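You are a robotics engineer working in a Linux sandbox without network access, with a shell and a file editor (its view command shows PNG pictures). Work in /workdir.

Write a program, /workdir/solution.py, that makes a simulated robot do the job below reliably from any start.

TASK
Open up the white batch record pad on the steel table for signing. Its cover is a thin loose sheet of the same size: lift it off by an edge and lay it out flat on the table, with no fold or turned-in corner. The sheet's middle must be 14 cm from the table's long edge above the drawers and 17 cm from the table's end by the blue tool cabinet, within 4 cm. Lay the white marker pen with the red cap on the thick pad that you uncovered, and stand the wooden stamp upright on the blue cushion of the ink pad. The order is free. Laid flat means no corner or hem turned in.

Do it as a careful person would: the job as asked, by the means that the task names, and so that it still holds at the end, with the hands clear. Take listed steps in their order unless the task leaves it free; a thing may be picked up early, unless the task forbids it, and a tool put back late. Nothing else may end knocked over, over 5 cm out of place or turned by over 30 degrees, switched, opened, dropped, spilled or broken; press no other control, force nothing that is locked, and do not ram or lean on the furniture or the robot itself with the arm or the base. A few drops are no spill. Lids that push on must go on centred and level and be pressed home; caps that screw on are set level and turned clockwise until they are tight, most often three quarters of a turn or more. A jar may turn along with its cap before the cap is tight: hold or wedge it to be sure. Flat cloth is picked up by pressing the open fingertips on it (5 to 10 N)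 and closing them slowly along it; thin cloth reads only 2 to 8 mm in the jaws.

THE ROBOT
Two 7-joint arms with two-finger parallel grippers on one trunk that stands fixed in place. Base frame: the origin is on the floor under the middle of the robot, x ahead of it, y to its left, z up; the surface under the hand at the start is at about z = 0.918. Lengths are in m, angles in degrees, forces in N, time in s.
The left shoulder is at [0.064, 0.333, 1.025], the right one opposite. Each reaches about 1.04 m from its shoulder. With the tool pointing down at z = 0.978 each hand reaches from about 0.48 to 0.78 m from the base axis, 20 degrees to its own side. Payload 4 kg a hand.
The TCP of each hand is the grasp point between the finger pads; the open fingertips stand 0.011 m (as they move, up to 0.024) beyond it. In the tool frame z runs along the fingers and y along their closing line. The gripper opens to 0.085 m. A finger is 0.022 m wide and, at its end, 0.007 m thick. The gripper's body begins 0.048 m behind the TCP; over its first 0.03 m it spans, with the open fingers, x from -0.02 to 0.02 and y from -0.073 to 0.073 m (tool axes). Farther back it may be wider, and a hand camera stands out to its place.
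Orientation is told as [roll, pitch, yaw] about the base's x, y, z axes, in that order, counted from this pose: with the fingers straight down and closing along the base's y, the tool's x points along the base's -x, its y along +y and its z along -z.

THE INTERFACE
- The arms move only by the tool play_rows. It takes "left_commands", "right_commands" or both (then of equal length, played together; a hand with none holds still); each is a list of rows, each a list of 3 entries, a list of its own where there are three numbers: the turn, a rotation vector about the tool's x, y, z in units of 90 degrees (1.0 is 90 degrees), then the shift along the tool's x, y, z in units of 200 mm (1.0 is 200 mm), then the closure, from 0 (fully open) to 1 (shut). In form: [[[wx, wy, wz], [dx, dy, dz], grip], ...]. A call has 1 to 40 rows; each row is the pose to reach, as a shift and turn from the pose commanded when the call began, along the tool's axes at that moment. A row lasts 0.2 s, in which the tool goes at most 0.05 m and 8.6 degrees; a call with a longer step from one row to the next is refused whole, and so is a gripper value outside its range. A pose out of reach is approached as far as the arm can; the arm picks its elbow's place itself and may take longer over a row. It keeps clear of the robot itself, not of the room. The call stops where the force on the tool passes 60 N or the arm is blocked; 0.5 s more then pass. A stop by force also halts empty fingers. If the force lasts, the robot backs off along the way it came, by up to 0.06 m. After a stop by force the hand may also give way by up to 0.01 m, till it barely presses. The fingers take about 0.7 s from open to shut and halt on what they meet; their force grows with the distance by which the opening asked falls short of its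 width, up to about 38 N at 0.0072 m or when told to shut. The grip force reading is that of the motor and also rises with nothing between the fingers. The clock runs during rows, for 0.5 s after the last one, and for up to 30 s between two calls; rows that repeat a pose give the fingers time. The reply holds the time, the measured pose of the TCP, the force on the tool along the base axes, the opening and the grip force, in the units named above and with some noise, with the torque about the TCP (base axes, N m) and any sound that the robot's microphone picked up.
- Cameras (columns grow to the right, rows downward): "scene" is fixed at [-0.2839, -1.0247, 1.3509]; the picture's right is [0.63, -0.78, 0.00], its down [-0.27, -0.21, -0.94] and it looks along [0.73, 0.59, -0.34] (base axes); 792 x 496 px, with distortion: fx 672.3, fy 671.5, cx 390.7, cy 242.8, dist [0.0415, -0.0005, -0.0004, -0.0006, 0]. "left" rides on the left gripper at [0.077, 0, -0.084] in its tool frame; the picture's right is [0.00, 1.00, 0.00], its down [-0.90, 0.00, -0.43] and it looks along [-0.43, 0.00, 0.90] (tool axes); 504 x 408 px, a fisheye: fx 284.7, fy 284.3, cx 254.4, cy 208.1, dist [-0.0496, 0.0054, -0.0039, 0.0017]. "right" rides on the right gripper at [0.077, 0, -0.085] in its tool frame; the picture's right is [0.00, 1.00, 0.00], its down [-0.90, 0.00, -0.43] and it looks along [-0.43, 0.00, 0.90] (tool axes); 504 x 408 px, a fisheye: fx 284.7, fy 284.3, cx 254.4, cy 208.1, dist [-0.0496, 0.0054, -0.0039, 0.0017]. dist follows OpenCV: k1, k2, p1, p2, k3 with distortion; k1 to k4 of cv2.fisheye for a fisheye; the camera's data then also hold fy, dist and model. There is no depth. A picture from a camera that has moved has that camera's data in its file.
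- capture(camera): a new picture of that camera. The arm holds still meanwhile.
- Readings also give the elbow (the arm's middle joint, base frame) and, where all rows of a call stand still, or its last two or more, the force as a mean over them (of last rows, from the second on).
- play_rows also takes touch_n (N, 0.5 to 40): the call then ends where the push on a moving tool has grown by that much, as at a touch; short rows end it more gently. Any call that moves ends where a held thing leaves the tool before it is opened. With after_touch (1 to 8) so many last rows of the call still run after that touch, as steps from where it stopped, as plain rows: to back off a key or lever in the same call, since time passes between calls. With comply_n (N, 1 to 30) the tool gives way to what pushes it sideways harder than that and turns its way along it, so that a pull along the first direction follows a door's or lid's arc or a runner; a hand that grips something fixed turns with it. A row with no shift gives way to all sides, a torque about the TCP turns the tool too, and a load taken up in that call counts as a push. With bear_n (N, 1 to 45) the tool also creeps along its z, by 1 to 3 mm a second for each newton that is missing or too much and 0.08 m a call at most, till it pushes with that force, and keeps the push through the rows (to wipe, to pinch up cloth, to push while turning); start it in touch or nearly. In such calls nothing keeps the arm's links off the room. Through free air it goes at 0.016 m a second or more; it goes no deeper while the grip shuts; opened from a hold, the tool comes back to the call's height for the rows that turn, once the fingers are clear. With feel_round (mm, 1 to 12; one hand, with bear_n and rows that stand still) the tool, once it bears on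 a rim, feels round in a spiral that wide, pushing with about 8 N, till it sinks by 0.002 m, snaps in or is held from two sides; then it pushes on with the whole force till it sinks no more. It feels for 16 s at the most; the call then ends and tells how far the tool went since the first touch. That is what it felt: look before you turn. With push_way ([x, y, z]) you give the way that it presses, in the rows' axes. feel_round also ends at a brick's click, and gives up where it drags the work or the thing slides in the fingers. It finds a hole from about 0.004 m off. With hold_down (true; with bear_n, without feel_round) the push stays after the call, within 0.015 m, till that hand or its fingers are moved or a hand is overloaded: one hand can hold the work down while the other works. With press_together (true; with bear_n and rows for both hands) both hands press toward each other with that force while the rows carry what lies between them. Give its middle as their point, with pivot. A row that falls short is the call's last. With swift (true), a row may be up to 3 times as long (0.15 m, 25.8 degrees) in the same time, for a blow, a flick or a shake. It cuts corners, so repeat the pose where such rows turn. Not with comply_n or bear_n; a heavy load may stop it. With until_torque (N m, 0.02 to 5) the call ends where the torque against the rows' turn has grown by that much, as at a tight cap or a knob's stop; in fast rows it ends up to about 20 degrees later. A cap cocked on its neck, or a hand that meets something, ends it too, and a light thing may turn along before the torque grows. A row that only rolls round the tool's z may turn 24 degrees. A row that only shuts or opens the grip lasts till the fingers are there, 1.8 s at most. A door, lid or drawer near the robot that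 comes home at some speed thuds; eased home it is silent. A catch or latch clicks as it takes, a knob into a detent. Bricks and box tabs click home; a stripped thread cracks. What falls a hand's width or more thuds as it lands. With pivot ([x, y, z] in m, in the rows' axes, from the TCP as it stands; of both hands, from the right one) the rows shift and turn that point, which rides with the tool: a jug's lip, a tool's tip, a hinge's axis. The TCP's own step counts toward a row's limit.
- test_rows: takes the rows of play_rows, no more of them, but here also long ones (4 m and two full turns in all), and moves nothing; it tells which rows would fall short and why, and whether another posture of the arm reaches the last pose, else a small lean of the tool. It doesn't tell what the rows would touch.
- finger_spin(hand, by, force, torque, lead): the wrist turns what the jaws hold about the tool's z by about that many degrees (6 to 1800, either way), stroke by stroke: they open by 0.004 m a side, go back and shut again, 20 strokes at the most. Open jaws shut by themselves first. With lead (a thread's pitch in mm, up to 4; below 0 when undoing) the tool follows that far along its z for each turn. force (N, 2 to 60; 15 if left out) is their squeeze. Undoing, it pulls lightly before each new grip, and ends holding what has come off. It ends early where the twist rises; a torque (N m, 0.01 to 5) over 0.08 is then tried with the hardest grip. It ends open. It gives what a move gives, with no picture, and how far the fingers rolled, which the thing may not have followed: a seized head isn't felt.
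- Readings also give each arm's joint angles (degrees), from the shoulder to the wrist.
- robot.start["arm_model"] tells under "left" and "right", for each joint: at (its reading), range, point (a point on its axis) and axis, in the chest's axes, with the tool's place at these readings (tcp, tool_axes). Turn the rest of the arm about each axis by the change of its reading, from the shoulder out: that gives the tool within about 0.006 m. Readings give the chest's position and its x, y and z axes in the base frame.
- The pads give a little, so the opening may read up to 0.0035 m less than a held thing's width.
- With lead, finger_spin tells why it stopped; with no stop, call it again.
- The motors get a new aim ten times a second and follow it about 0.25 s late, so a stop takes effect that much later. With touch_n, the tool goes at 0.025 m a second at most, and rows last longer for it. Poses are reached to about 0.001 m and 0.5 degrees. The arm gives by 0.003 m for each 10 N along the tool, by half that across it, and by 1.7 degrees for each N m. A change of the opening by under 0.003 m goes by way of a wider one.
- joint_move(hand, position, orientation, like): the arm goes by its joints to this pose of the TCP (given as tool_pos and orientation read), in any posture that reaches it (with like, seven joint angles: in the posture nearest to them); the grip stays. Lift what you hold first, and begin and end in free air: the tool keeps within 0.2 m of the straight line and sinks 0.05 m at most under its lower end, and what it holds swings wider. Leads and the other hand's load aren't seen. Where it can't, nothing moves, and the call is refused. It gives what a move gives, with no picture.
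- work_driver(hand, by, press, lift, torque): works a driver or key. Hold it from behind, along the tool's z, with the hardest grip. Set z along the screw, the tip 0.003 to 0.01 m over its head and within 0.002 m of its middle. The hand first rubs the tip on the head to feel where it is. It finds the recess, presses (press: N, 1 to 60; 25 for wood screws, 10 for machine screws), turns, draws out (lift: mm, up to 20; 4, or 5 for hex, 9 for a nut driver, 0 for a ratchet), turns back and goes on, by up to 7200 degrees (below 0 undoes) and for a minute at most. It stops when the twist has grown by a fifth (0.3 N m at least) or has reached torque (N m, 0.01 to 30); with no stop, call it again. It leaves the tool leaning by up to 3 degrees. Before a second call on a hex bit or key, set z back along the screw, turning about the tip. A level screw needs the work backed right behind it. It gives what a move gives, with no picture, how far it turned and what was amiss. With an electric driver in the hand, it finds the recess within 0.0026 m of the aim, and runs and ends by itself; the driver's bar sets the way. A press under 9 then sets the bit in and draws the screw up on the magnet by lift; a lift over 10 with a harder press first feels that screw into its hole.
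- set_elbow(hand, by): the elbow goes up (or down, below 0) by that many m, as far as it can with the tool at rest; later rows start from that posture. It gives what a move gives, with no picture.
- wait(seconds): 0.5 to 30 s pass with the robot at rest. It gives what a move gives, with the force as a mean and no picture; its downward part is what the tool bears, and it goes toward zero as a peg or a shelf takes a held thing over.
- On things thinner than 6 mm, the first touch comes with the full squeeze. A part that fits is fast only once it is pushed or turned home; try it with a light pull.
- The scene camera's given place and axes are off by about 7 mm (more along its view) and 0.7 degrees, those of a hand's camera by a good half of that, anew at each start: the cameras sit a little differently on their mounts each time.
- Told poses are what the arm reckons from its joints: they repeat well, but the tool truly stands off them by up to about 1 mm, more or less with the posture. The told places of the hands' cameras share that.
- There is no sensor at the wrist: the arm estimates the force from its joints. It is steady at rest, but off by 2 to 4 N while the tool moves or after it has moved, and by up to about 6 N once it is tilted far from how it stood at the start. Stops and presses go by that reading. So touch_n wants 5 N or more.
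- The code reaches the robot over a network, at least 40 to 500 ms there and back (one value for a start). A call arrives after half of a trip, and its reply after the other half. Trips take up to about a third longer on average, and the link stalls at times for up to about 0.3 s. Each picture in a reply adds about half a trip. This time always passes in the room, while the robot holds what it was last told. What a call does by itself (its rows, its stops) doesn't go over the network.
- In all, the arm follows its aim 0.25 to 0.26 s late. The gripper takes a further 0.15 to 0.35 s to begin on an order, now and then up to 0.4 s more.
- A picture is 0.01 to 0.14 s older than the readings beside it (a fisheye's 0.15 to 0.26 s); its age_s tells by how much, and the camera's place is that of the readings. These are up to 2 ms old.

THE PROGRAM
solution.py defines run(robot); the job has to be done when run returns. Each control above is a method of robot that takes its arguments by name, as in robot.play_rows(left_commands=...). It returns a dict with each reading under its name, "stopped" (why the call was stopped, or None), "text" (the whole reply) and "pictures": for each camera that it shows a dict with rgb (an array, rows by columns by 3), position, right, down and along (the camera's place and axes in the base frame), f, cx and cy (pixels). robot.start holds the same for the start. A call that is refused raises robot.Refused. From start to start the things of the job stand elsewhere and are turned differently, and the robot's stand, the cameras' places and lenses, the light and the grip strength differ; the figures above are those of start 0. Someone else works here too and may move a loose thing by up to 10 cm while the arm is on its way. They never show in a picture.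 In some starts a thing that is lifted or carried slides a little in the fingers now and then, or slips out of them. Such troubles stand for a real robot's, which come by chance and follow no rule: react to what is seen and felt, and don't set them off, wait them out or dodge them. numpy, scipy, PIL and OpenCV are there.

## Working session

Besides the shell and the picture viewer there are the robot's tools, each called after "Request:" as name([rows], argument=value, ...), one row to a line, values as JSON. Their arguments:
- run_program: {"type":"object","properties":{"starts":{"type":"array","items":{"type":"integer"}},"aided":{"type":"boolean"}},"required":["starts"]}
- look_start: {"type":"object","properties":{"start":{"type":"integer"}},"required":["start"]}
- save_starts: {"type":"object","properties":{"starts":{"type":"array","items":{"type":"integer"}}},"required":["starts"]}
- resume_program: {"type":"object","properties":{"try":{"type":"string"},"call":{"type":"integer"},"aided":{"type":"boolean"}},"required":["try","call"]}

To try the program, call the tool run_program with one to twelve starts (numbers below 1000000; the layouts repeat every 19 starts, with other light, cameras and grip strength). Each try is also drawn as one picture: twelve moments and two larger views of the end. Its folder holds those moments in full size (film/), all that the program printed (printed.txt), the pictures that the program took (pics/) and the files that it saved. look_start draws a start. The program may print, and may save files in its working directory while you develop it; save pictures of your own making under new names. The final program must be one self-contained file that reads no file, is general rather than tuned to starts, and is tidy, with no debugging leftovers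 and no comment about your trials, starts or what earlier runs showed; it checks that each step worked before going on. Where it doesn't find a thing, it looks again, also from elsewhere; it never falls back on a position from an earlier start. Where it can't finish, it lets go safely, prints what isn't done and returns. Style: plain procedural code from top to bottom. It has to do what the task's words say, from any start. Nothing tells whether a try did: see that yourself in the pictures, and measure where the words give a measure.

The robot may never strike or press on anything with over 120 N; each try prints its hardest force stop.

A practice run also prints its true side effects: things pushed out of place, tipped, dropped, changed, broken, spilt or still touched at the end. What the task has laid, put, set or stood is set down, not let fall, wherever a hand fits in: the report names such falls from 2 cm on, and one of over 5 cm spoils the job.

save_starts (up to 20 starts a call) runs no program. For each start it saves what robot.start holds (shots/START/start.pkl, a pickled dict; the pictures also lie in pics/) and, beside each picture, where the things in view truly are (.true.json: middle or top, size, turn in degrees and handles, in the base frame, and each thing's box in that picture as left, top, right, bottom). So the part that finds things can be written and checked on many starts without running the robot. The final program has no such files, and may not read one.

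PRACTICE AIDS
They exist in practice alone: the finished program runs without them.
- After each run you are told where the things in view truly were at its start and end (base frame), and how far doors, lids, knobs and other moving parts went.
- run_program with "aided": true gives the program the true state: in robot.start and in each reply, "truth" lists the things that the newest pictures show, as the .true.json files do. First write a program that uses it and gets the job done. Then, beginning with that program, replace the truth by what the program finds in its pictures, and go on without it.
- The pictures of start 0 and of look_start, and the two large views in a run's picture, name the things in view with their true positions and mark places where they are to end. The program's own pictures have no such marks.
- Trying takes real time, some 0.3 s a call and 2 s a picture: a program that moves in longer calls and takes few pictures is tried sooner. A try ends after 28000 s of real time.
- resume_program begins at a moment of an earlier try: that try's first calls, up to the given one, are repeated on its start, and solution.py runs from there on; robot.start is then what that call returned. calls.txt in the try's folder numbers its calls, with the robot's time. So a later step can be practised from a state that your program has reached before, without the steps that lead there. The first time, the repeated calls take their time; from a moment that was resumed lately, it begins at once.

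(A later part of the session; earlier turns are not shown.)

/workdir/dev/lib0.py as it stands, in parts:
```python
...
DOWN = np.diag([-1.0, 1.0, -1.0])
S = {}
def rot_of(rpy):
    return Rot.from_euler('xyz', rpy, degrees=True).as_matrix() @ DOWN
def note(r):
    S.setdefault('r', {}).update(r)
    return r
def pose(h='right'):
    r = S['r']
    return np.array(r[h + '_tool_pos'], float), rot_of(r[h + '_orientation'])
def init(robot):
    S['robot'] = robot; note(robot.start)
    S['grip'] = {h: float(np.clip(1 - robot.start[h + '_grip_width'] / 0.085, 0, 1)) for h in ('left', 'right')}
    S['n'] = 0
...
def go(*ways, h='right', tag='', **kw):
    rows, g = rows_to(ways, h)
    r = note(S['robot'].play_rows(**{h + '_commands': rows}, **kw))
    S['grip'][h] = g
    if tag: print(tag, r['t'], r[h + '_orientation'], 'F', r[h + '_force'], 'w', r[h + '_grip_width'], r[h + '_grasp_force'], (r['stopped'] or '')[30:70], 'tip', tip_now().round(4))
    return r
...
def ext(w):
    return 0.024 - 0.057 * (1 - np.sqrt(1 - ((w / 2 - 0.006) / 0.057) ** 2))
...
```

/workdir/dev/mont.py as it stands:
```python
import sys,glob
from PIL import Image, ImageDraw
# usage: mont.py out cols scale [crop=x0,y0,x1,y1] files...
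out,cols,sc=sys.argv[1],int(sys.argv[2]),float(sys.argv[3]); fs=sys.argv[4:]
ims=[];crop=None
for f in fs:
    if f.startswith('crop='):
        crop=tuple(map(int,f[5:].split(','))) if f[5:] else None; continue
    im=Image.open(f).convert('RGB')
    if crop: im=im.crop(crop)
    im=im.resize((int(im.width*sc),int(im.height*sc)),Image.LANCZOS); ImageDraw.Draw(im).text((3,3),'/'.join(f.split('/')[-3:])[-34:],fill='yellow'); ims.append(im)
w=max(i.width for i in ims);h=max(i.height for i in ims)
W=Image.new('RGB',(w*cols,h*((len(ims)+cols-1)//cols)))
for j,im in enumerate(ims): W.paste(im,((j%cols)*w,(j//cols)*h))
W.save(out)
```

Request:
run_program(starts=[16,10,13], aided=true)

```text
start 16: the program ran to its end; ended at 51 s after 22 calls; force stops 0; side effects: none; picture: runs/011_start16/film.png
truly, at the start (base frame, m): batch record sheet middle [0.37, -0.58, 0.925], its own corners [[0.318, -0.506, 0.925], [0.318, -0.654, 0.925], [0.423, -0.654, 0.925], [0.423, -0.506, 0.925]], 100% lying open; steel table top [0.47, -0.07, 0.918], turned 0.0 degrees; marker pen middle [0.346, -0.404, 0.927], turned -58.0 degrees; batch record pad middle [0.37, -0.58, 0.921], turned 90.0 degrees; rubber stamp middle [0.659, -0.358, 0.957], turned 60.0 degrees; ink pad top [0.387, -0.157, 0.932], turned 48.0 degrees; gold cap middle [0.56, -0.09, 1.007], turned -103.0 degrees; gold cap middle [0.571, 0.03, 1.007], turned -75.0 degrees; sample bottle middle [0.56, -0.09, 0.964], turned -103.0 degrees; reject bottle middle [0.571, 0.03, 0.964], turned -75.0 degrees; gold cap middle [0.659, -0.021, 1.007], turned -75.0 degrees; gold cap middle [0.58, 0.159, 1.007], turned -99.0 degrees; start button middle [0.557, -0.465, 0.982], slid to -0.0 (shut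 0.0, open 0.004); ink pad middle [0.36, -0.133, 0.926], turned 48.0 degrees; sample bottle middle [0.659, -0.021, 0.964], turned -75.0 degrees; gold cap middle [0.671, 0.109, 1.007], turned -108.0 degrees
truly, at the end (base frame, m): batch record sheet middle [0.379, -0.78, 0.918], its own corners [[0.326, -0.706, 0.918], [0.326, -0.854, 0.918], [0.431, -0.854, 0.918], [0.431, -0.706, 0.918]], 100% lying open; steel table top [0.47, -0.07, 0.918], turned 0.0 degrees; marker pen middle [0.346, -0.404, 0.927], turned -58.0 degrees; batch record pad middle [0.37, -0.58, 0.921], turned 90.0 degrees; rubber stamp middle [0.659, -0.358, 0.957], turned 60.0 degrees; ink pad top [0.387, -0.157, 0.932], turned 48.0 degrees; carton belt switch middle [0.559, -0.72, 0.986], turned to 0.0 degrees (shut 0.0, open 90.0); counter reset button middle [0.557, -0.66, 0.982], slid to -0.0 (shut 0.0, open 0.004); jog button middle [0.557, -0.595, 0.982], slid to -0.0 (shut 0.0, open 0.004); emergency stop middle [0.569, -0.84, 1.005], slid to 0.0 (shut 0.0, open 0.008); stop button middle [0.557, -0.53, 0.982], slid to -0.0 (shut 0.0, open 0.004); gold cap middle [0.562, 0.271, 1.007], turned -114.0 degrees; gold cap middle [0.546, 0.421, 1.011], turned -89.0 degrees; main switch middle [0.645, -0.84, 0.985], turned to 90.0 degrees (shut 0.0, open 90.0); direction switch middle [0.645, -0.565, 0.986], turned to 0.0 degrees (shut 0.0, open 90.0); start button middle [0.557, -0.465, 0.982], slid to -0.0 (shut 0.0, open 0.004)
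truly, parts that move: start button slides from 0 (shut) to 4 (open) mm: -0 at the start, -0 to -0 on the way, -0 at the end; stop button slides from 0 (shut) to 4 (open) mm: -0 at the start, -0 to -0 on the way, -0 at the end; jog button slides from 0 (shut) to 4 (open) mm: -0 at the start, -0 to -0 on the way, -0 at the end; counter reset button slides from 0 (shut) to 4 (open) mm: -0 at the start, -0 to -0 on the way, -0 at the end; carton belt switch turns from 0 (shut) to 90 (open) degrees: 0 at the start, 0 to 0 on the way, 0 at the end; direction switch turns from 0 (shut) to 90 (open) degrees: 0 at the start, 0 to 0 on the way, 0 at the end; speed dial turns from 0 (shut) to 90 (open) degrees: 45 at the start, 45 to 45 on the way, 45 at the end; emergency stop slides from 0 (shut) to 8 (open) mm: 0 at the start, 0 to 0 on the way, 0 at the end
variant (40, 0.003, 30)
   sheet [[0.297, -0.506, 0.924], [0.297, -0.653, 0.924], [0.402, -0.654, 0.925], [0.402, -0.506, 0.925]] 0.926 1.0
tilt 21.4 [-49.9, -0.3, 90.0] F [-0.2, -1.3, -1.5] w 0.0139 0.0  tip [ 0.2898 -0.5786  0.9298]
touch 24.2 [-49.9, -0.3, 90.1] F [-0.2, -0.1, -0.4] w 0.0135 0.1 : the force on the tool changed by as mu tip [ 0.29   -0.579   0.9234]
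[-105.3, 17.1, -12.4, 138.4, -65.1, 52.7, 57.5]
in 26.5 [-49.8, -0.2, 90.1] F [-2.1, 0.1, 1.0] w 0.0135 0.0  tip [ 0.3038 -0.5796  0.9233]
   sheet [[0.303, -0.505, 0.924], [0.303, -0.653, 0.924], [0.408, -0.654, 0.925], [0.408, -0.506, 0.925]] 0.926 1.0
close 30.7 [-49.9, -0.3, 90.1] F [-0.2, -2.1, -1.3] w 0.0007 26.9  tip [ 0.3112 -0.5789  0.9524]
   sheet [[0.311, -0.505, 0.954], [0.309, -0.653, 0.947], [0.411, -0.653, 0.925], [0.412, -0.505, 0.926]] 0.954 1.0
lift 33.6 [-59.9, 0.2, 89.8] F [-0.1, -0.4, -2.4] w 0.0003 28.0  tip [ 0.3338 -0.5797  1.0337]
   sheet [[0.325, -0.506, 1.031], [0.337, -0.653, 1.036], [0.378, -0.654, 0.939], [0.359, -0.508, 0.931]] 1.036 0.39
carry 38.0 [-59.9, 0.1, 90.0] F [-1.9, 0.6, -0.7] w 0.0003 27.7  tip [ 0.3629 -0.7801  1.0323]
   sheet [[0.355, -0.707, 1.03], [0.367, -0.854, 1.035], [0.407, -0.854, 0.938], [0.387, -0.708, 0.93]] 1.035 0.39
lay 43.0 [-58.3, 0.1, 89.9] F [0.0, -0.6, 0.2] w 0.0003 27.7  tip [ 0.3282 -0.7801  0.9381]
   sheet [[0.326, -0.706, 0.932], [0.327, -0.854, 0.934], [0.431, -0.853, 0.918], [0.43, -0.705, 0.918]] 0.938 1.0
release 46.8 [-57.9, -0.2, 89.9] F [-0.6, -0.8, -1.2] w 0.0073 0.1  tip [ 0.3067 -0.7805  0.9855]
   sheet [[0.326, -0.706, 0.918], [0.326, -0.854, 0.918], [0.431, -0.854, 0.918], [0.431, -0.706, 0.918]] 0.919 1.0

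start 10: the program ran to its end; ended at 46 s after 22 calls; force stops 0; side effects: none; picture: runs/011_start10/film.png
truly, at the start (base frame, m): batch record sheet middle [0.42, -0.53, 0.925], its own corners [[0.368, -0.456, 0.925], [0.368, -0.604, 0.925], [0.473, -0.604, 0.925], [0.473, -0.456, 0.925]], 100% lying open; steel table top [0.52, -0.02, 0.918], turned 0.0 degrees; marker pen middle [0.315, -0.35, 0.927], turned 86.0 degrees; batch record pad middle [0.42, -0.53, 0.921], turned 90.0 degrees; rubber stamp middle [0.377, -0.281, 0.957], turned -153.0 degrees; ink pad top [0.481, -0.142, 0.932], turned -6.0 degrees; stop button middle [0.607, -0.48, 0.982], slid to -0.0 (shut 0.0, open 0.004); jog button middle [0.607, -0.545, 0.982], slid to -0.0 (shut 0.0, open 0.004); start button middle [0.607, -0.415, 0.982], slid to -0.0 (shut 0.0, open 0.004); ink pad middle [0.485, -0.106, 0.926], turned -6.0 degrees; counter reset button middle [0.607, -0.61, 0.982], slid to -0.0 (shut 0.0, open 0.004); gold cap middle [0.61, -0.04, 1.007], turned -103.0 degrees; carton belt switch middle [0.609, -0.67, 0.986], turned to 0.0 degrees (shut 0.0, open 90.0); sample bottle middle [0.61, -0.04, 0.964], turned -103.0 degrees; direction switch middle [0.695, -0.515, 0.986], turned to 0.0 degrees (shut 0.0, open 90.0); speed dial middle [0.695, -0.425, 0.986], turned to 45.0 degrees (shut 0.0, open 90.0)
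truly, at the end (base frame, m): batch record sheet middle [0.427, -0.73, 0.918], its own corners [[0.375, -0.655, 0.918], [0.374, -0.803, 0.918], [0.479, -0.804, 0.918], [0.48, -0.656, 0.918]], 100% lying open; steel table top [0.52, -0.02, 0.918], turned 0.0 degrees; marker pen middle [0.315, -0.35, 0.927], turned 86.0 degrees; batch record pad middle [0.42, -0.53, 0.921], turned 90.0 degrees; rubber stamp middle [0.377, -0.281, 0.957], turned -153.0 degrees; ink pad top [0.481, -0.142, 0.932], turned -6.0 degrees; carton belt switch middle [0.609, -0.67, 0.986], turned to 0.0 degrees (shut 0.0, open 90.0); counter reset button middle [0.607, -0.61, 0.982], slid to -0.0 (shut 0.0, open 0.004); jog button middle [0.607, -0.545, 0.982], slid to -0.0 (shut 0.0, open 0.004); emergency stop middle [0.619, -0.79, 1.005], slid to 0.0 (shut 0.0, open 0.008); stop button middle [0.607, -0.48, 0.982], slid to -0.0 (shut 0.0, open 0.004); main switch middle [0.695, -0.79, 0.985], turned to 90.0 degrees (shut 0.0, open 90.0); direction switch middle [0.695, -0.515, 0.986], turned to 0.0 degrees (shut 0.0, open 90.0); start button middle [0.607, -0.415, 0.982], slid to -0.0 (shut 0.0, open 0.004); gold cap middle [0.612, 0.321, 1.007], turned -114.0 degrees; gold cap middle [0.596, 0.471, 1.011], turned -89.0 degrees
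truly, parts that move: stop button slides from 0 (shut) to 4 (open) mm: -0 at the start, -0 to -0 on the way, -0 at the end; jog button slides from 0 (shut) to 4 (open) mm: -0 at the start, -0 to -0 on the way, -0 at the end; start button slides from 0 (shut) to 4 (open) mm: -0 at the start, -0 to -0 on the way, -0 at the end; counter reset button slides from 0 (shut) to 4 (open) mm: -0 at the start, -0 to -0 on the way, -0 at the end; carton belt switch turns from 0 (shut) to 90 (open) degrees: 0 at the start, 0 to 0 on the way, 0 at the end; direction switch turns from 0 (shut) to 90 (open) degrees: 0 at the start, 0 to 0 on the way, 0 at the end; speed dial turns from 0 (shut) to 90 (open) degrees: 45 at the start, 45 to 45 on the way, 45 at the end; emergency stop slides from 0 (shut) to 8 (open) mm: 0 at the start, 0 to 0 on the way, 0 at the end
variant (40, 0.007, 40)
   sheet [[0.347, -0.486, 0.924], [0.347, -0.634, 0.923], [0.452, -0.634, 0.925], [0.452, -0.486, 0.925]] 0.926 1.0
tilt 20.1 [-50.0, 0.1, 90.1] F [0.7, 1.2, -0.7] w 0.0143 0.1  tip [ 0.34   -0.5606  0.9292]
touch 22.9 [-49.9, 0.1, 90.1] F [1.1, -0.1, 0.2] w 0.014 0.1 : the force on the tool changed by as mu tip [ 0.3395 -0.5601  0.9223]
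[-92.7, 15.5, -11.5, 141.6, -76.9, 47.8, 59.0]
in 25.1 [-49.9, 0.1, 90.1] F [1.4, -1.0, -2.6] w 0.0143 0.1  tip [ 0.3538 -0.5602  0.9222]
   sheet [[0.353, -0.486, 0.924], [0.354, -0.634, 0.924], [0.459, -0.634, 0.925], [0.458, -0.486, 0.925]] 0.926 1.0
close 28.4 [-49.9, 0.1, 90.1] F [-0.3, -1.3, -1.7] w 0.0008 32.4  tip [ 0.3616 -0.5597  0.952 ]
   sheet [[0.361, -0.486, 0.952], [0.359, -0.634, 0.951], [0.461, -0.635, 0.925], [0.463, -0.487, 0.925]] 0.954 1.0
lift 31.3 [-50.3, -0.1, 90.0] F [0.5, -0.1, -1.8] w 0.0008 32.3  tip [ 0.3838 -0.5608  1.0313]
   sheet [[0.38, -0.487, 1.031], [0.386, -0.634, 1.035], [0.411, -0.636, 0.934], [0.405, -0.488, 0.929]] 1.035 0.29
carry 34.9 [-50.3, -0.2, 90.1] F [0.9, -0.5, -2.0] w 0.0008 31.9  tip [ 0.412  -0.7307  1.0318]
   sheet [[0.408, -0.657, 1.032], [0.414, -0.804, 1.035], [0.441, -0.806, 0.934], [0.432, -0.659, 0.93]] 1.035 0.3
lay 39.6 [-49.9, 0.1, 90.0] F [-0.1, -1.3, 0.9] w 0.0008 31.7  tip [ 0.3761 -0.7292  0.9385]
   sheet [[0.376, -0.655, 0.936], [0.374, -0.803, 0.937], [0.477, -0.804, 0.918], [0.479, -0.656, 0.918]] 0.94 1.0
release 42.5 [-49.7, 0.1, 89.8] F [0.6, -0.6, -1.7] w 0.0076 0.0  tip [ 0.3545 -0.729   0.9854]
   sheet [[0.375, -0.655, 0.918], [0.374, -0.803, 0.918], [0.479, -0.804, 0.918], [0.48, -0.656, 0.918]] 0.919 1.0

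start 13: the program ran to its end; ended at 47 s after 22 calls; force stops 0; side effects: none; picture: runs/011_start13/film.png
truly, at the start (base frame, m): batch record sheet middle [0.42, -0.63, 0.925], its own corners [[0.368, -0.556, 0.925], [0.368, -0.704, 0.925], [0.473, -0.704, 0.925], [0.473, -0.556, 0.925]], 100% lying open; steel table top [0.52, -0.12, 0.918], turned 0.0 degrees; marker pen middle [0.368, -0.445, 0.927], turned 136.0 degrees; batch record pad middle [0.42, -0.63, 0.921], turned 90.0 degrees; rubber stamp middle [0.626, -0.335, 0.957], turned 4.0 degrees; ink pad top [0.381, -0.182, 0.932], turned -113.0 degrees; ink pad middle [0.414, -0.196, 0.926], turned -113.0 degrees; gold cap middle [0.621, -0.02, 1.007], turned -75.0 degrees; gold cap middle [0.61, -0.14, 1.007], turned -103.0 degrees; reject bottle middle [0.621, -0.02, 0.964], turned -75.0 degrees; gold cap middle [0.63, 0.109, 1.007], turned -99.0 degrees; sample bottle middle [0.61, -0.14, 0.964], turned -103.0 degrees; white bottle middle [0.63, 0.109, 0.964], turned -99.0 degrees; gold cap middle [0.612, 0.221, 1.007], turned -114.0 degrees; gold cap middle [0.709, -0.071, 1.007], turned -75.0 degrees; start button middle [0.607, -0.515, 0.982], slid to -0.0 (shut 0.0, open 0.004)
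truly, at the end (base frame, m): batch record sheet middle [0.41, -0.629, 0.925], its own corners [[0.358, -0.555, 0.925], [0.357, -0.703, 0.925], [0.462, -0.704, 0.925], [0.463, -0.556, 0.925]], 100% lying open; steel table top [0.52, -0.12, 0.918], turned 0.0 degrees; marker pen middle [0.368, -0.445, 0.927], turned 136.0 degrees; batch record pad middle [0.42, -0.63, 0.921], turned 90.0 degrees; rubber stamp middle [0.626, -0.335, 0.957], turned 4.0 degrees; ink pad top [0.381, -0.182, 0.932], turned -113.0 degrees; carton belt switch middle [0.609, -0.77, 0.986], turned to 0.0 degrees (shut 0.0, open 90.0); counter reset button middle [0.607, -0.71, 0.982], slid to -0.0 (shut 0.0, open 0.004); jog button middle [0.607, -0.645, 0.982], slid to -0.0 (shut 0.0, open 0.004); emergency stop middle [0.619, -0.89, 1.005], slid to 0.0 (shut 0.0, open 0.008); stop button middle [0.607, -0.58, 0.982], slid to -0.0 (shut 0.0, open 0.004); main switch middle [0.695, -0.89, 0.985], turned to 90.0 degrees (shut 0.0, open 90.0); direction switch middle [0.695, -0.615, 0.986], turned to 0.0 degrees (shut 0.0, open 90.0); start button middle [0.607, -0.515, 0.982], slid to -0.0 (shut 0.0, open 0.004); gold cap middle [0.596, 0.371, 1.011], turned -89.0 degrees; gold cap middle [0.612, 0.221, 1.007], turned -114.0 degrees
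truly, parts that move: start button slides from 0 (shut) to 4 (open) mm: -0 at the start, -0 to -0 on the way, -0 at the end; stop button slides from 0 (shut) to 4 (open) mm: -0 at the start, -0 to -0 on the way, -0 at the end; jog button slides from 0 (shut) to 4 (open) mm: -0 at the start, -0 to -0 on the way, -0 at the end; counter reset button slides from 0 (shut) to 4 (open) mm: -0 at the start, -0 to -0 on the way, -0 at the end; carton belt switch turns from 0 (shut) to 90 (open) degrees: 0 at the start, 0 to 0 on the way, 0 at the end; direction switch turns from 0 (shut) to 90 (open) degrees: 0 at the start, 0 to 0 on the way, 0 at the end; speed dial turns from 0 (shut) to 90 (open) degrees: 45 at the start, 45 to 45 on the way, 45 at the end; emergency stop slides from 0 (shut) to 8 (open) mm: 0 at the start, 0 to 0 on the way, 0 at the end
variant (36, 0.005, 25)
   sheet [[0.347, -0.555, 0.924], [0.346, -0.703, 0.924], [0.451, -0.704, 0.925], [0.452, -0.556, 0.925]] 0.926 1.0
tilt 20.4 [-53.7, -0.4, 90.1] F [1.2, 0.7, 1.8] w 0.0137 0.1  tip [ 0.3388 -0.6284  0.9304]
touch 23.0 [-53.7, -0.4, 90.1] F [0.7, -0.2, 2.6] w 0.0137 0.0 : the force on the tool changed by as mu tip [ 0.3391 -0.6283  0.9239]
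[-93.0, 23.6, -7.1, 131.3, -73.5, 53.8, 57.9]
in 25.1 [-54.0, -0.1, 90.1] F [-0.9, 1.0, 1.2] w 0.0137 0.0  tip [ 0.3536 -0.6293  0.9242]
   sheet [[0.353, -0.555, 0.924], [0.354, -0.703, 0.924], [0.459, -0.703, 0.925], [0.458, -0.555, 0.925]] 0.926 1.0
close 28.8 [-54.0, -0.1, 90.1] F [1.4, 0.7, 0.5] w 0.0 23.3  tip [ 0.3611 -0.629   0.9539]
   sheet [[0.358, -0.555, 0.925], [0.357, -0.703, 0.925], [0.462, -0.704, 0.925], [0.463, -0.556, 0.925]] 0.926 1.0
lift 31.4 [-64.9, -0.2, 89.8] F [0.0, 0.3, 0.4] w 0.0 24.1  tip [ 0.3836 -0.6298  1.0339]
   sheet [[0.358, -0.555, 0.925], [0.357, -0.703, 0.925], [0.462, -0.704, 0.925], [0.463, -0.556, 0.925]] 0.926 1.0
carry 35.4 [-64.9, -0.3, 89.9] F [1.6, 1.2, 1.3] w 0.0 24.2  tip [ 0.413  -0.8297  1.0341]
   sheet [[0.358, -0.555, 0.925], [0.357, -0.703, 0.925], [0.462, -0.704, 0.925], [0.463, -0.556, 0.925]] 0.926 1.0
lay 40.1 [-58.0, 0.2, 89.8] F [0.6, 1.6, 2.6] w 0.0 24.3  tip [ 0.3777 -0.8304  0.939 ]
   sheet [[0.358, -0.555, 0.925], [0.357, -0.703, 0.925], [0.462, -0.704, 0.925], [0.463, -0.556, 0.925]] 0.926 1.0
release 43.9 [-57.8, 0.3, 89.8] F [0.6, 1.3, 0.7] w 0.0081 0.1  tip [ 0.3554 -0.8302  0.9849]
   sheet [[0.358, -0.555, 0.925], [0.357, -0.703, 0.925], [0.462, -0.704, 0.925], [0.463, -0.556, 0.925]] 0.926 1.0
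```

```bash
cd /workdir
cat > dev/e9.py <<'EOF'
def run(robot):
    init(robot)
    T = {}
    def keep():
        for t in S['r'].get('truth') or []: T[t['name'] + ('_top' if 'top' in t else '')] = t
    keep()
    out = {}
    def shot(name):
        out[name] = note(robot.capture(camera='right'))['pictures']['right']; keep()
        out[name]['tool'] = pose(); out[name]['w'] = S['r']['right_grip_width']
    go(dict(p=[0.38, 0.30, 1.25], R=rot_of([0, 0, 30])), h='left')
    note(robot.joint_move(hand='right', position=[0.45, -0.05, 1.16], orientation=[0, 0, 90], like=[30, 14, 0, 90, 0, 80, -125]))
    for i, (x, y) in enumerate(((0.46, -0.05), (0.38, -0.16), (0.52, -0.24), (0.38, -0.35), (0.52, -0.43), (0.38, -0.54))):
        go(dict(p=[x, y, 1.16]), dict(n=1)); shot('s%d' % i)
    pad = np.array(T['batch record pad']['centre'])
    go(dict(p=[pad[0], pad[1] - 0.13, 1.13], R=rot_of([0, 0, 0])), dict(n=1)); shot('corner')
    go(dict(p=[pad[0], pad[1], 1.06], R=rot_of([0, 0, 90])), dict(n=1)); shot('pad')
    for name, key, z in (('marker pen', 'centre', 1.07), ('rubber stamp', 'centre', 1.09), ('ink pad_top', 'top', 1.09)):
        t = T[name]; yaw = (t['yaw'] - 60) % 180 + 60
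        p, R = pose(); y0 = Rot.from_matrix(R @ DOWN).as_euler('xyz', degrees=True)[2] % 360
        go(dict(p=[p[0], p[1], 1.12]), dict(p=[*t[key][:2], 1.12], R=rot_of([0, 0, yaw])), dict(p=[*t[key][:2], z]), dict(n=1)); shot(name)
    out['truth'] = T
    pickle.dump(out, open('views.pkl', 'wb'))
EOF
cat dev/lib0.py dev/e9.py > solution.py
```

```text
(no output)
```

Request:
run_program(starts=[22,27,36], aided=true)

```text
start 22: the program ran to its end; ended at 38 s after 24 calls; force stops 0; side effects: none; picture: runs/012_start22/film.png
truly, at the start (base frame, m): batch record sheet middle [0.42, -0.58, 0.925], its own corners [[0.368, -0.506, 0.925], [0.368, -0.654, 0.925], [0.473, -0.654, 0.925], [0.473, -0.506, 0.925]], 100% lying open; steel table top [0.52, -0.07, 0.918], turned 0.0 degrees; marker pen middle [0.491, -0.463, 0.927], turned -174.0 degrees; batch record pad middle [0.42, -0.58, 0.921], turned 90.0 degrees; rubber stamp middle [0.47, -0.381, 0.957], turned 43.0 degrees; ink pad top [0.339, -0.225, 0.932], turned -67.0 degrees; start button middle [0.607, -0.465, 0.982], slid to -0.0 (shut 0.0, open 0.004); stop button middle [0.607, -0.53, 0.982], slid to -0.0 (shut 0.0, open 0.004); gold cap middle [0.61, -0.09, 1.007], turned -103.0 degrees; jog button middle [0.607, -0.595, 0.982], slid to -0.0 (shut 0.0, open 0.004); ink pad middle [0.372, -0.211, 0.926], turned -67.0 degrees; gold cap middle [0.621, 0.03, 1.007], turned -75.0 degrees; sample bottle middle [0.61, -0.09, 0.964], turned -103.0 degrees; speed dial middle [0.695, -0.475, 0.986], turned to 45.0 degrees (shut 0.0, open 90.0); reject bottle middle [0.621, 0.03, 0.964], turned -75.0 degrees; counter reset button middle [0.607, -0.66, 0.982], slid to -0.0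 (shut 0.0, open 0.004)
truly, at the end (base frame, m): batch record sheet middle [0.42, -0.58, 0.925], its own corners [[0.368, -0.506, 0.925], [0.368, -0.654, 0.925], [0.473, -0.654, 0.925], [0.473, -0.506, 0.925]], 100% lying open; steel table top [0.52, -0.07, 0.918], turned 0.0 degrees; marker pen middle [0.491, -0.463, 0.927], turned -174.0 degrees; batch record pad middle [0.42, -0.58, 0.921], turned 90.0 degrees; rubber stamp middle [0.47, -0.381, 0.957], turned 43.0 degrees; ink pad top [0.339, -0.225, 0.932], turned -67.0 degrees; ink pad middle [0.372, -0.211, 0.926], turned -67.0 degrees; gold cap middle [0.61, -0.09, 1.007], turned -103.0 degrees; sample bottle middle [0.61, -0.09, 0.964], turned -103.0 degrees; gold cap middle [0.596, 0.421, 1.011], turned -89.0 degrees; white bottle middle [0.612, 0.271, 0.964], turned -114.0 degrees; gold cap middle [0.63, 0.159, 1.007], turned -99.0 degrees; start button middle [0.607, -0.465, 0.982], slid to -0.0 (shut 0.0, open 0.004); gold cap middle [0.597, 0.501, 1.011], turned -103.0 degrees; white bottle middle [0.596, 0.421, 0.968], turned -89.0 degrees; gold cap middle [0.654, 0.418, 1.011], turned -96.0 degrees
truly, parts that move: start button slides from 0 (shut) to 4 (open) mm: -0 at the start, -0 to -0 on the way, -0 at the end; stop button slides from 0 (shut) to 4 (open) mm: -0 at the start, -0 to -0 on the way, -0 at the end; jog button slides from 0 (shut) to 4 (open) mm: -0 at the start, -0 to -0 on the way, -0 at the end; speed dial turns from 0 (shut) to 90 (open) degrees: 45 at the start, 45 to 45 on the way, 45 at the end; counter reset button slides from 0 (shut) to 4 (open) mm: -0 at the start, -0 to -0 on the way, -0 at the end; direction switch turns from 0 (shut) to 90 (open) degrees: 0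 at the start, 0 to 0 on the way, 0 at the end; carton belt switch turns from 0 (shut) to 90 (open) degrees: 0 at the start, 0 to 0 on the way, 0 at the end; emergency stop slides from 0 (shut) to 8 (open) mm: 0 at the start, 0 to 0 on the way, 0 at the end

start 27: the program ran to its end; ended at 39 s after 24 calls; force stops 0; side effects: none; picture: runs/012_start27/film.png
truly, at the start (base frame, m): batch record sheet middle [0.42, -0.58, 0.925], its own corners [[0.368, -0.506, 0.925], [0.368, -0.654, 0.925], [0.473, -0.654, 0.925], [0.473, -0.506, 0.925]], 100% lying open; steel table top [0.52, -0.07, 0.918], turned 0.0 degrees; marker pen middle [0.573, -0.383, 0.927], turned -144.0 degrees; batch record pad middle [0.42, -0.58, 0.921], turned 90.0 degrees; rubber stamp middle [0.484, -0.238, 0.957], turned -74.0 degrees; ink pad top [0.428, -0.031, 0.932], turned -154.0 degrees; gold cap middle [0.621, 0.03, 1.007], turned -75.0 degrees; gold cap middle [0.61, -0.09, 1.007], turned -103.0 degrees; ink pad middle [0.444, -0.064, 0.926], turned -154.0 degrees; stop button middle [0.607, -0.53, 0.982], slid to -0.0 (shut 0.0, open 0.004); start button middle [0.607, -0.465, 0.982], slid to -0.0 (shut 0.0, open 0.004); reject bottle middle [0.621, 0.03, 0.964], turned -75.0 degrees; sample bottle middle [0.61, -0.09, 0.964], turned -103.0 degrees; jog button middle [0.607, -0.595, 0.982], slid to -0.0 (shut 0.0, open 0.004); gold cap middle [0.63, 0.159, 1.007], turned -99.0 degrees; gold cap middle [0.709, -0.021, 1.007], turned -75.0 degrees
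truly, at the end (base frame, m): batch record sheet middle [0.42, -0.58, 0.925], its own corners [[0.368, -0.506, 0.925], [0.368, -0.654, 0.925], [0.473, -0.654, 0.925], [0.473, -0.506, 0.925]], 100% lying open; steel table top [0.52, -0.07, 0.918], turned 0.0 degrees; marker pen middle [0.573, -0.383, 0.927], turned -144.0 degrees; batch record pad middle [0.42, -0.58, 0.921], turned 90.0 degrees; rubber stamp middle [0.484, -0.238, 0.957], turned -74.0 degrees; ink pad top [0.428, -0.031, 0.932], turned -154.0 degrees; ink pad middle [0.444, -0.064, 0.926], turned -154.0 degrees; gold cap middle [0.61, -0.09, 1.007], turned -103.0 degrees; gold cap middle [0.621, 0.03, 1.007], turned -75.0 degrees; sample bottle middle [0.61, -0.09, 0.964], turned -103.0 degrees; reject bottle middle [0.621, 0.03, 0.964], turned -75.0 degrees; gold cap middle [0.63, 0.159, 1.007], turned -99.0 degrees; gold cap middle [0.709, -0.021, 1.007], turned -75.0 degrees; white bottle middle [0.63, 0.159, 0.964], turned -99.0 degrees; sample bottle middle [0.709, -0.021, 0.964], turned -75.0 degrees; gold cap middle [0.721, 0.109, 1.007], turned -108.0 degrees
truly, parts that move: stop button slides from 0 (shut) to 4 (open) mm: -0 at the start, -0 to -0 on the way, -0 at the end; start button slides from 0 (shut) to 4 (open) mm: -0 at the start, -0 to -0 on the way, -0 at the end; jog button slides from 0 (shut) to 4 (open) mm: -0 at the start, -0 to -0 on the way, -0 at the end; counter reset button slides from 0 (shut) to 4 (open) mm: -0 at the start, -0 to -0 on the way, -0 at the end; carton belt switch turns from 0 (shut) to 90 (open) degrees: 0 at the start, 0 to 0 on the way, 0 at the end; speed dial turns from 0 (shut) to 90 (open) degrees: 45 at the start, 45 to 45 on the way, 45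 at the end; direction switch turns from 0 (shut) to 90 (open) degrees: 0 at the start, 0 to 0 on the way, 0 at the end; emergency stop slides from 0 (shut) to 8 (open) mm: 0 at the start, 0 to 0 on the way, 0 at the end

start 36: the program ran to its end; ended at 37 s after 24 calls; force stops 0; side effects: none; picture: runs/012_start36/film.png
truly, at the start (base frame, m): batch record sheet middle [0.37, -0.58, 0.925], its own corners [[0.318, -0.506, 0.925], [0.318, -0.654, 0.925], [0.423, -0.654, 0.925], [0.423, -0.506, 0.925]], 100% lying open; steel table top [0.47, -0.07, 0.918], turned 0.0 degrees; marker pen middle [0.474, -0.402, 0.927], turned 59.0 degrees; batch record pad middle [0.37, -0.58, 0.921], turned 90.0 degrees; rubber stamp middle [0.595, -0.188, 0.957], turned 115.0 degrees; ink pad top [0.392, -0.14, 0.932], turned 81.0 degrees; start button middle [0.557, -0.465, 0.982], slid to -0.0 (shut 0.0, open 0.004); stop button middle [0.557, -0.53, 0.982], slid to -0.0 (shut 0.0, open 0.004); gold cap middle [0.56, -0.09, 1.007], turned -103.0 degrees; gold cap middle [0.571, 0.03, 1.007], turned -75.0 degrees; ink pad middle [0.356, -0.134, 0.926], turned 81.0 degrees; jog button middle [0.557, -0.595, 0.982], slid to -0.0 (shut 0.0, open 0.004); sample bottle middle [0.56, -0.09, 0.964], turned -103.0 degrees; reject bottle middle [0.571, 0.03, 0.964], turned -75.0 degrees; counter reset button middle [0.557, -0.66, 0.982], slid to -0.0 (shut 0.0, open 0.004); speed dial middle [0.645, -0.475, 0.986], turned to 45.0 degrees (shut 0.0, open 90.0)
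truly, at the end (base frame, m): batch record sheet middle [0.37, -0.58, 0.925], its own corners [[0.318, -0.506, 0.925], [0.318, -0.654, 0.925], [0.423, -0.654, 0.925], [0.423, -0.506, 0.925]], 100% lying open; steel table top [0.47, -0.07, 0.918], turned 0.0 degrees; marker pen middle [0.474, -0.402, 0.927], turned 59.0 degrees; batch record pad middle [0.37, -0.58, 0.921], turned 90.0 degrees; rubber stamp middle [0.595, -0.188, 0.957], turned 115.0 degrees; ink pad top [0.392, -0.14, 0.932], turned 81.0 degrees; ink pad middle [0.356, -0.134, 0.926], turned 81.0 degrees; gold cap middle [0.56, -0.09, 1.007], turned -103.0 degrees; sample bottle middle [0.56, -0.09, 0.964], turned -103.0 degrees; gold cap middle [0.571, 0.03, 1.007], turned -75.0 degrees; reject bottle middle [0.571, 0.03, 0.964], turned -75.0 degrees; gold cap middle [0.562, 0.271, 1.007], turned -114.0 degrees; gold cap middle [0.659, -0.021, 1.007], turned -75.0 degrees; gold cap middle [0.546, 0.421, 1.011], turned -89.0 degrees; sample bottle middle [0.659, -0.021, 0.964], turned -75.0 degrees; gold cap middle [0.58, 0.159, 1.007], turned -99.0 degrees
truly, parts that move: start button slides from 0 (shut) to 4 (open) mm: -0 at the start, -0 to -0 on the way, -0 at the end; stop button slides from 0 (shut) to 4 (open) mm: -0 at the start, -0 to -0 on the way, -0 at the end; jog button slides from 0 (shut) to 4 (open) mm: -0 at the start, -0 to -0 on the way, -0 at the end; counter reset button slides from 0 (shut) to 4 (open) mm: -0 at the start, -0 to -0 on the way, -0 at the end; speed dial turns from 0 (shut) to 90 (open) degrees: 45 at the start, 45 to 45 on the way, 45 at the end; direction switch turns from 0 (shut) to 90 (open) degrees: 0 at the start, 0 to 0 on the way, 0 at the end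; carton belt switch turns from 0 (shut) to 90 (open) degrees: 0 at the start, 0 to 0 on the way, 0 at the end; emergency stop slides from 0 (shut) to 8 (open) mm: 0 at the start, 0 to 0 on the way, 0 at the end
```

```bash
cd /workdir; find runs/012_start22 -name '*.pkl'; python3 dev/mont.py dev/m.png 4 0.75 $(ls runs/012_start36/pics/*right.png | tail -11)
```

```text
runs/012_start22/views.pkl
```

View /workdir/dev/m.png

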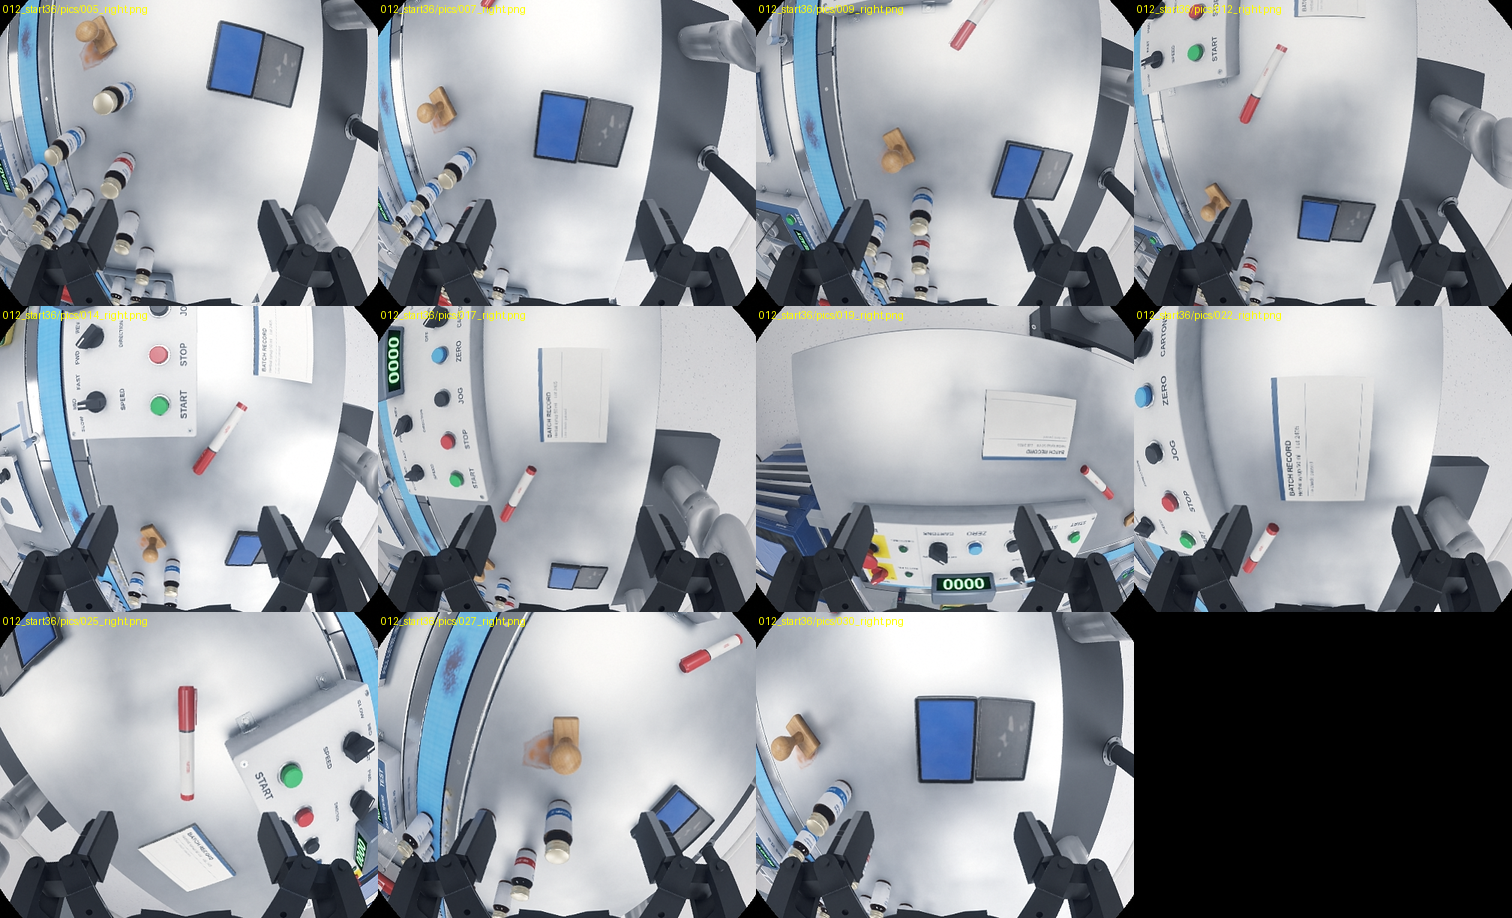

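```bash
cd /workdir; cat > dev/vis0.py <<'EOF'
import numpy as np, cv2, pickle, glob, json
def project(view, pts):
    rel = np.asarray(pts, float) - view['position']
    x, y, z = rel @ view['right'], rel @ view['down'], rel @ view['along']
    r = np.maximum(np.hypot(x, y), 1e-9)
    a = np.arctan2(r, z)
    k = view['dist']
    s = a * (1 + a**2 * (k[0] + a**2 * (k[1] + a**2 * (k[2] + a**2 * k[3])))) / r
    return np.stack([view['cx'] + view['f'] * x * s, view['cy'] + view['fy'] * y * s], -1)
def rect(view, c, half, z, res=0.0005, yaw=0):
    u = np.arange(-half, half, res); U, V = np.meshgrid(u, u); ca, sa = np.cos(np.radians(yaw)), np.sin(np.radians(yaw))
    P = np.stack([c[0] + U * ca + V * sa, c[1] + U * sa - V * ca, np.full_like(U, z)], -1)
    m = project(view, P).astype(np.float32)
    return cv2.remap(view['rgb'], m, None, cv2.INTER_CUBIC)
EOF
cat > dev/t1.py <<'EOF'
exec(open('dev/vis0.py').read())
rows=[]
for n in (27,36):
    V=pickle.load(open(f'runs/012_start{n}/views.pkl','rb')); T=V['truth']
    ims=[rect(V['marker pen'],T['marker pen']['centre'],0.09,0.927,yaw=T['marker pen']['yaw']),
     rect(V['pad'],T['batch record pad']['centre'],0.09,0.9255,yaw=-90),
     rect(V['rubber stamp'],T['rubber stamp']['centre'],0.09,0.936,yaw=T['rubber stamp']['yaw']),
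     rect(V['ink pad_top'],T['ink pad_top']['top'],0.09,0.932,yaw=T['ink pad_top']['yaw'])]
    for im in ims:
        for k in range(0,360,20): cv2.line(im,(k,0),(k,6),(255,0,255)); cv2.line(im,(0,k),(6,k),(255,0,255))
        cv2.drawMarker(im,(180,180),(0,255,0),cv2.MARKER_CROSS,10)
    rows.append(np.hstack(ims))
a=cv2.imread('shots/14/pics/000_scene.png')[295:375,320:400]; b=cv2.imread('shots/9/pics/000_scene.png')[290:375,100:185]; c=cv2.imread('shots/6/pics/000_scene.png')[355:440,310:395]
s=np.hstack([cv2.resize(i,(300,300),interpolation=cv2.INTER_CUBIC)[...,::-1] for i in (a,b,c)]+[np.zeros((300,540,3),np.uint8)])
cv2.imwrite('dev/m.png',np.vstack(rows+[s])[...,::-1])
EOF
python3 dev/t1.py
```

```text
(no output)
```

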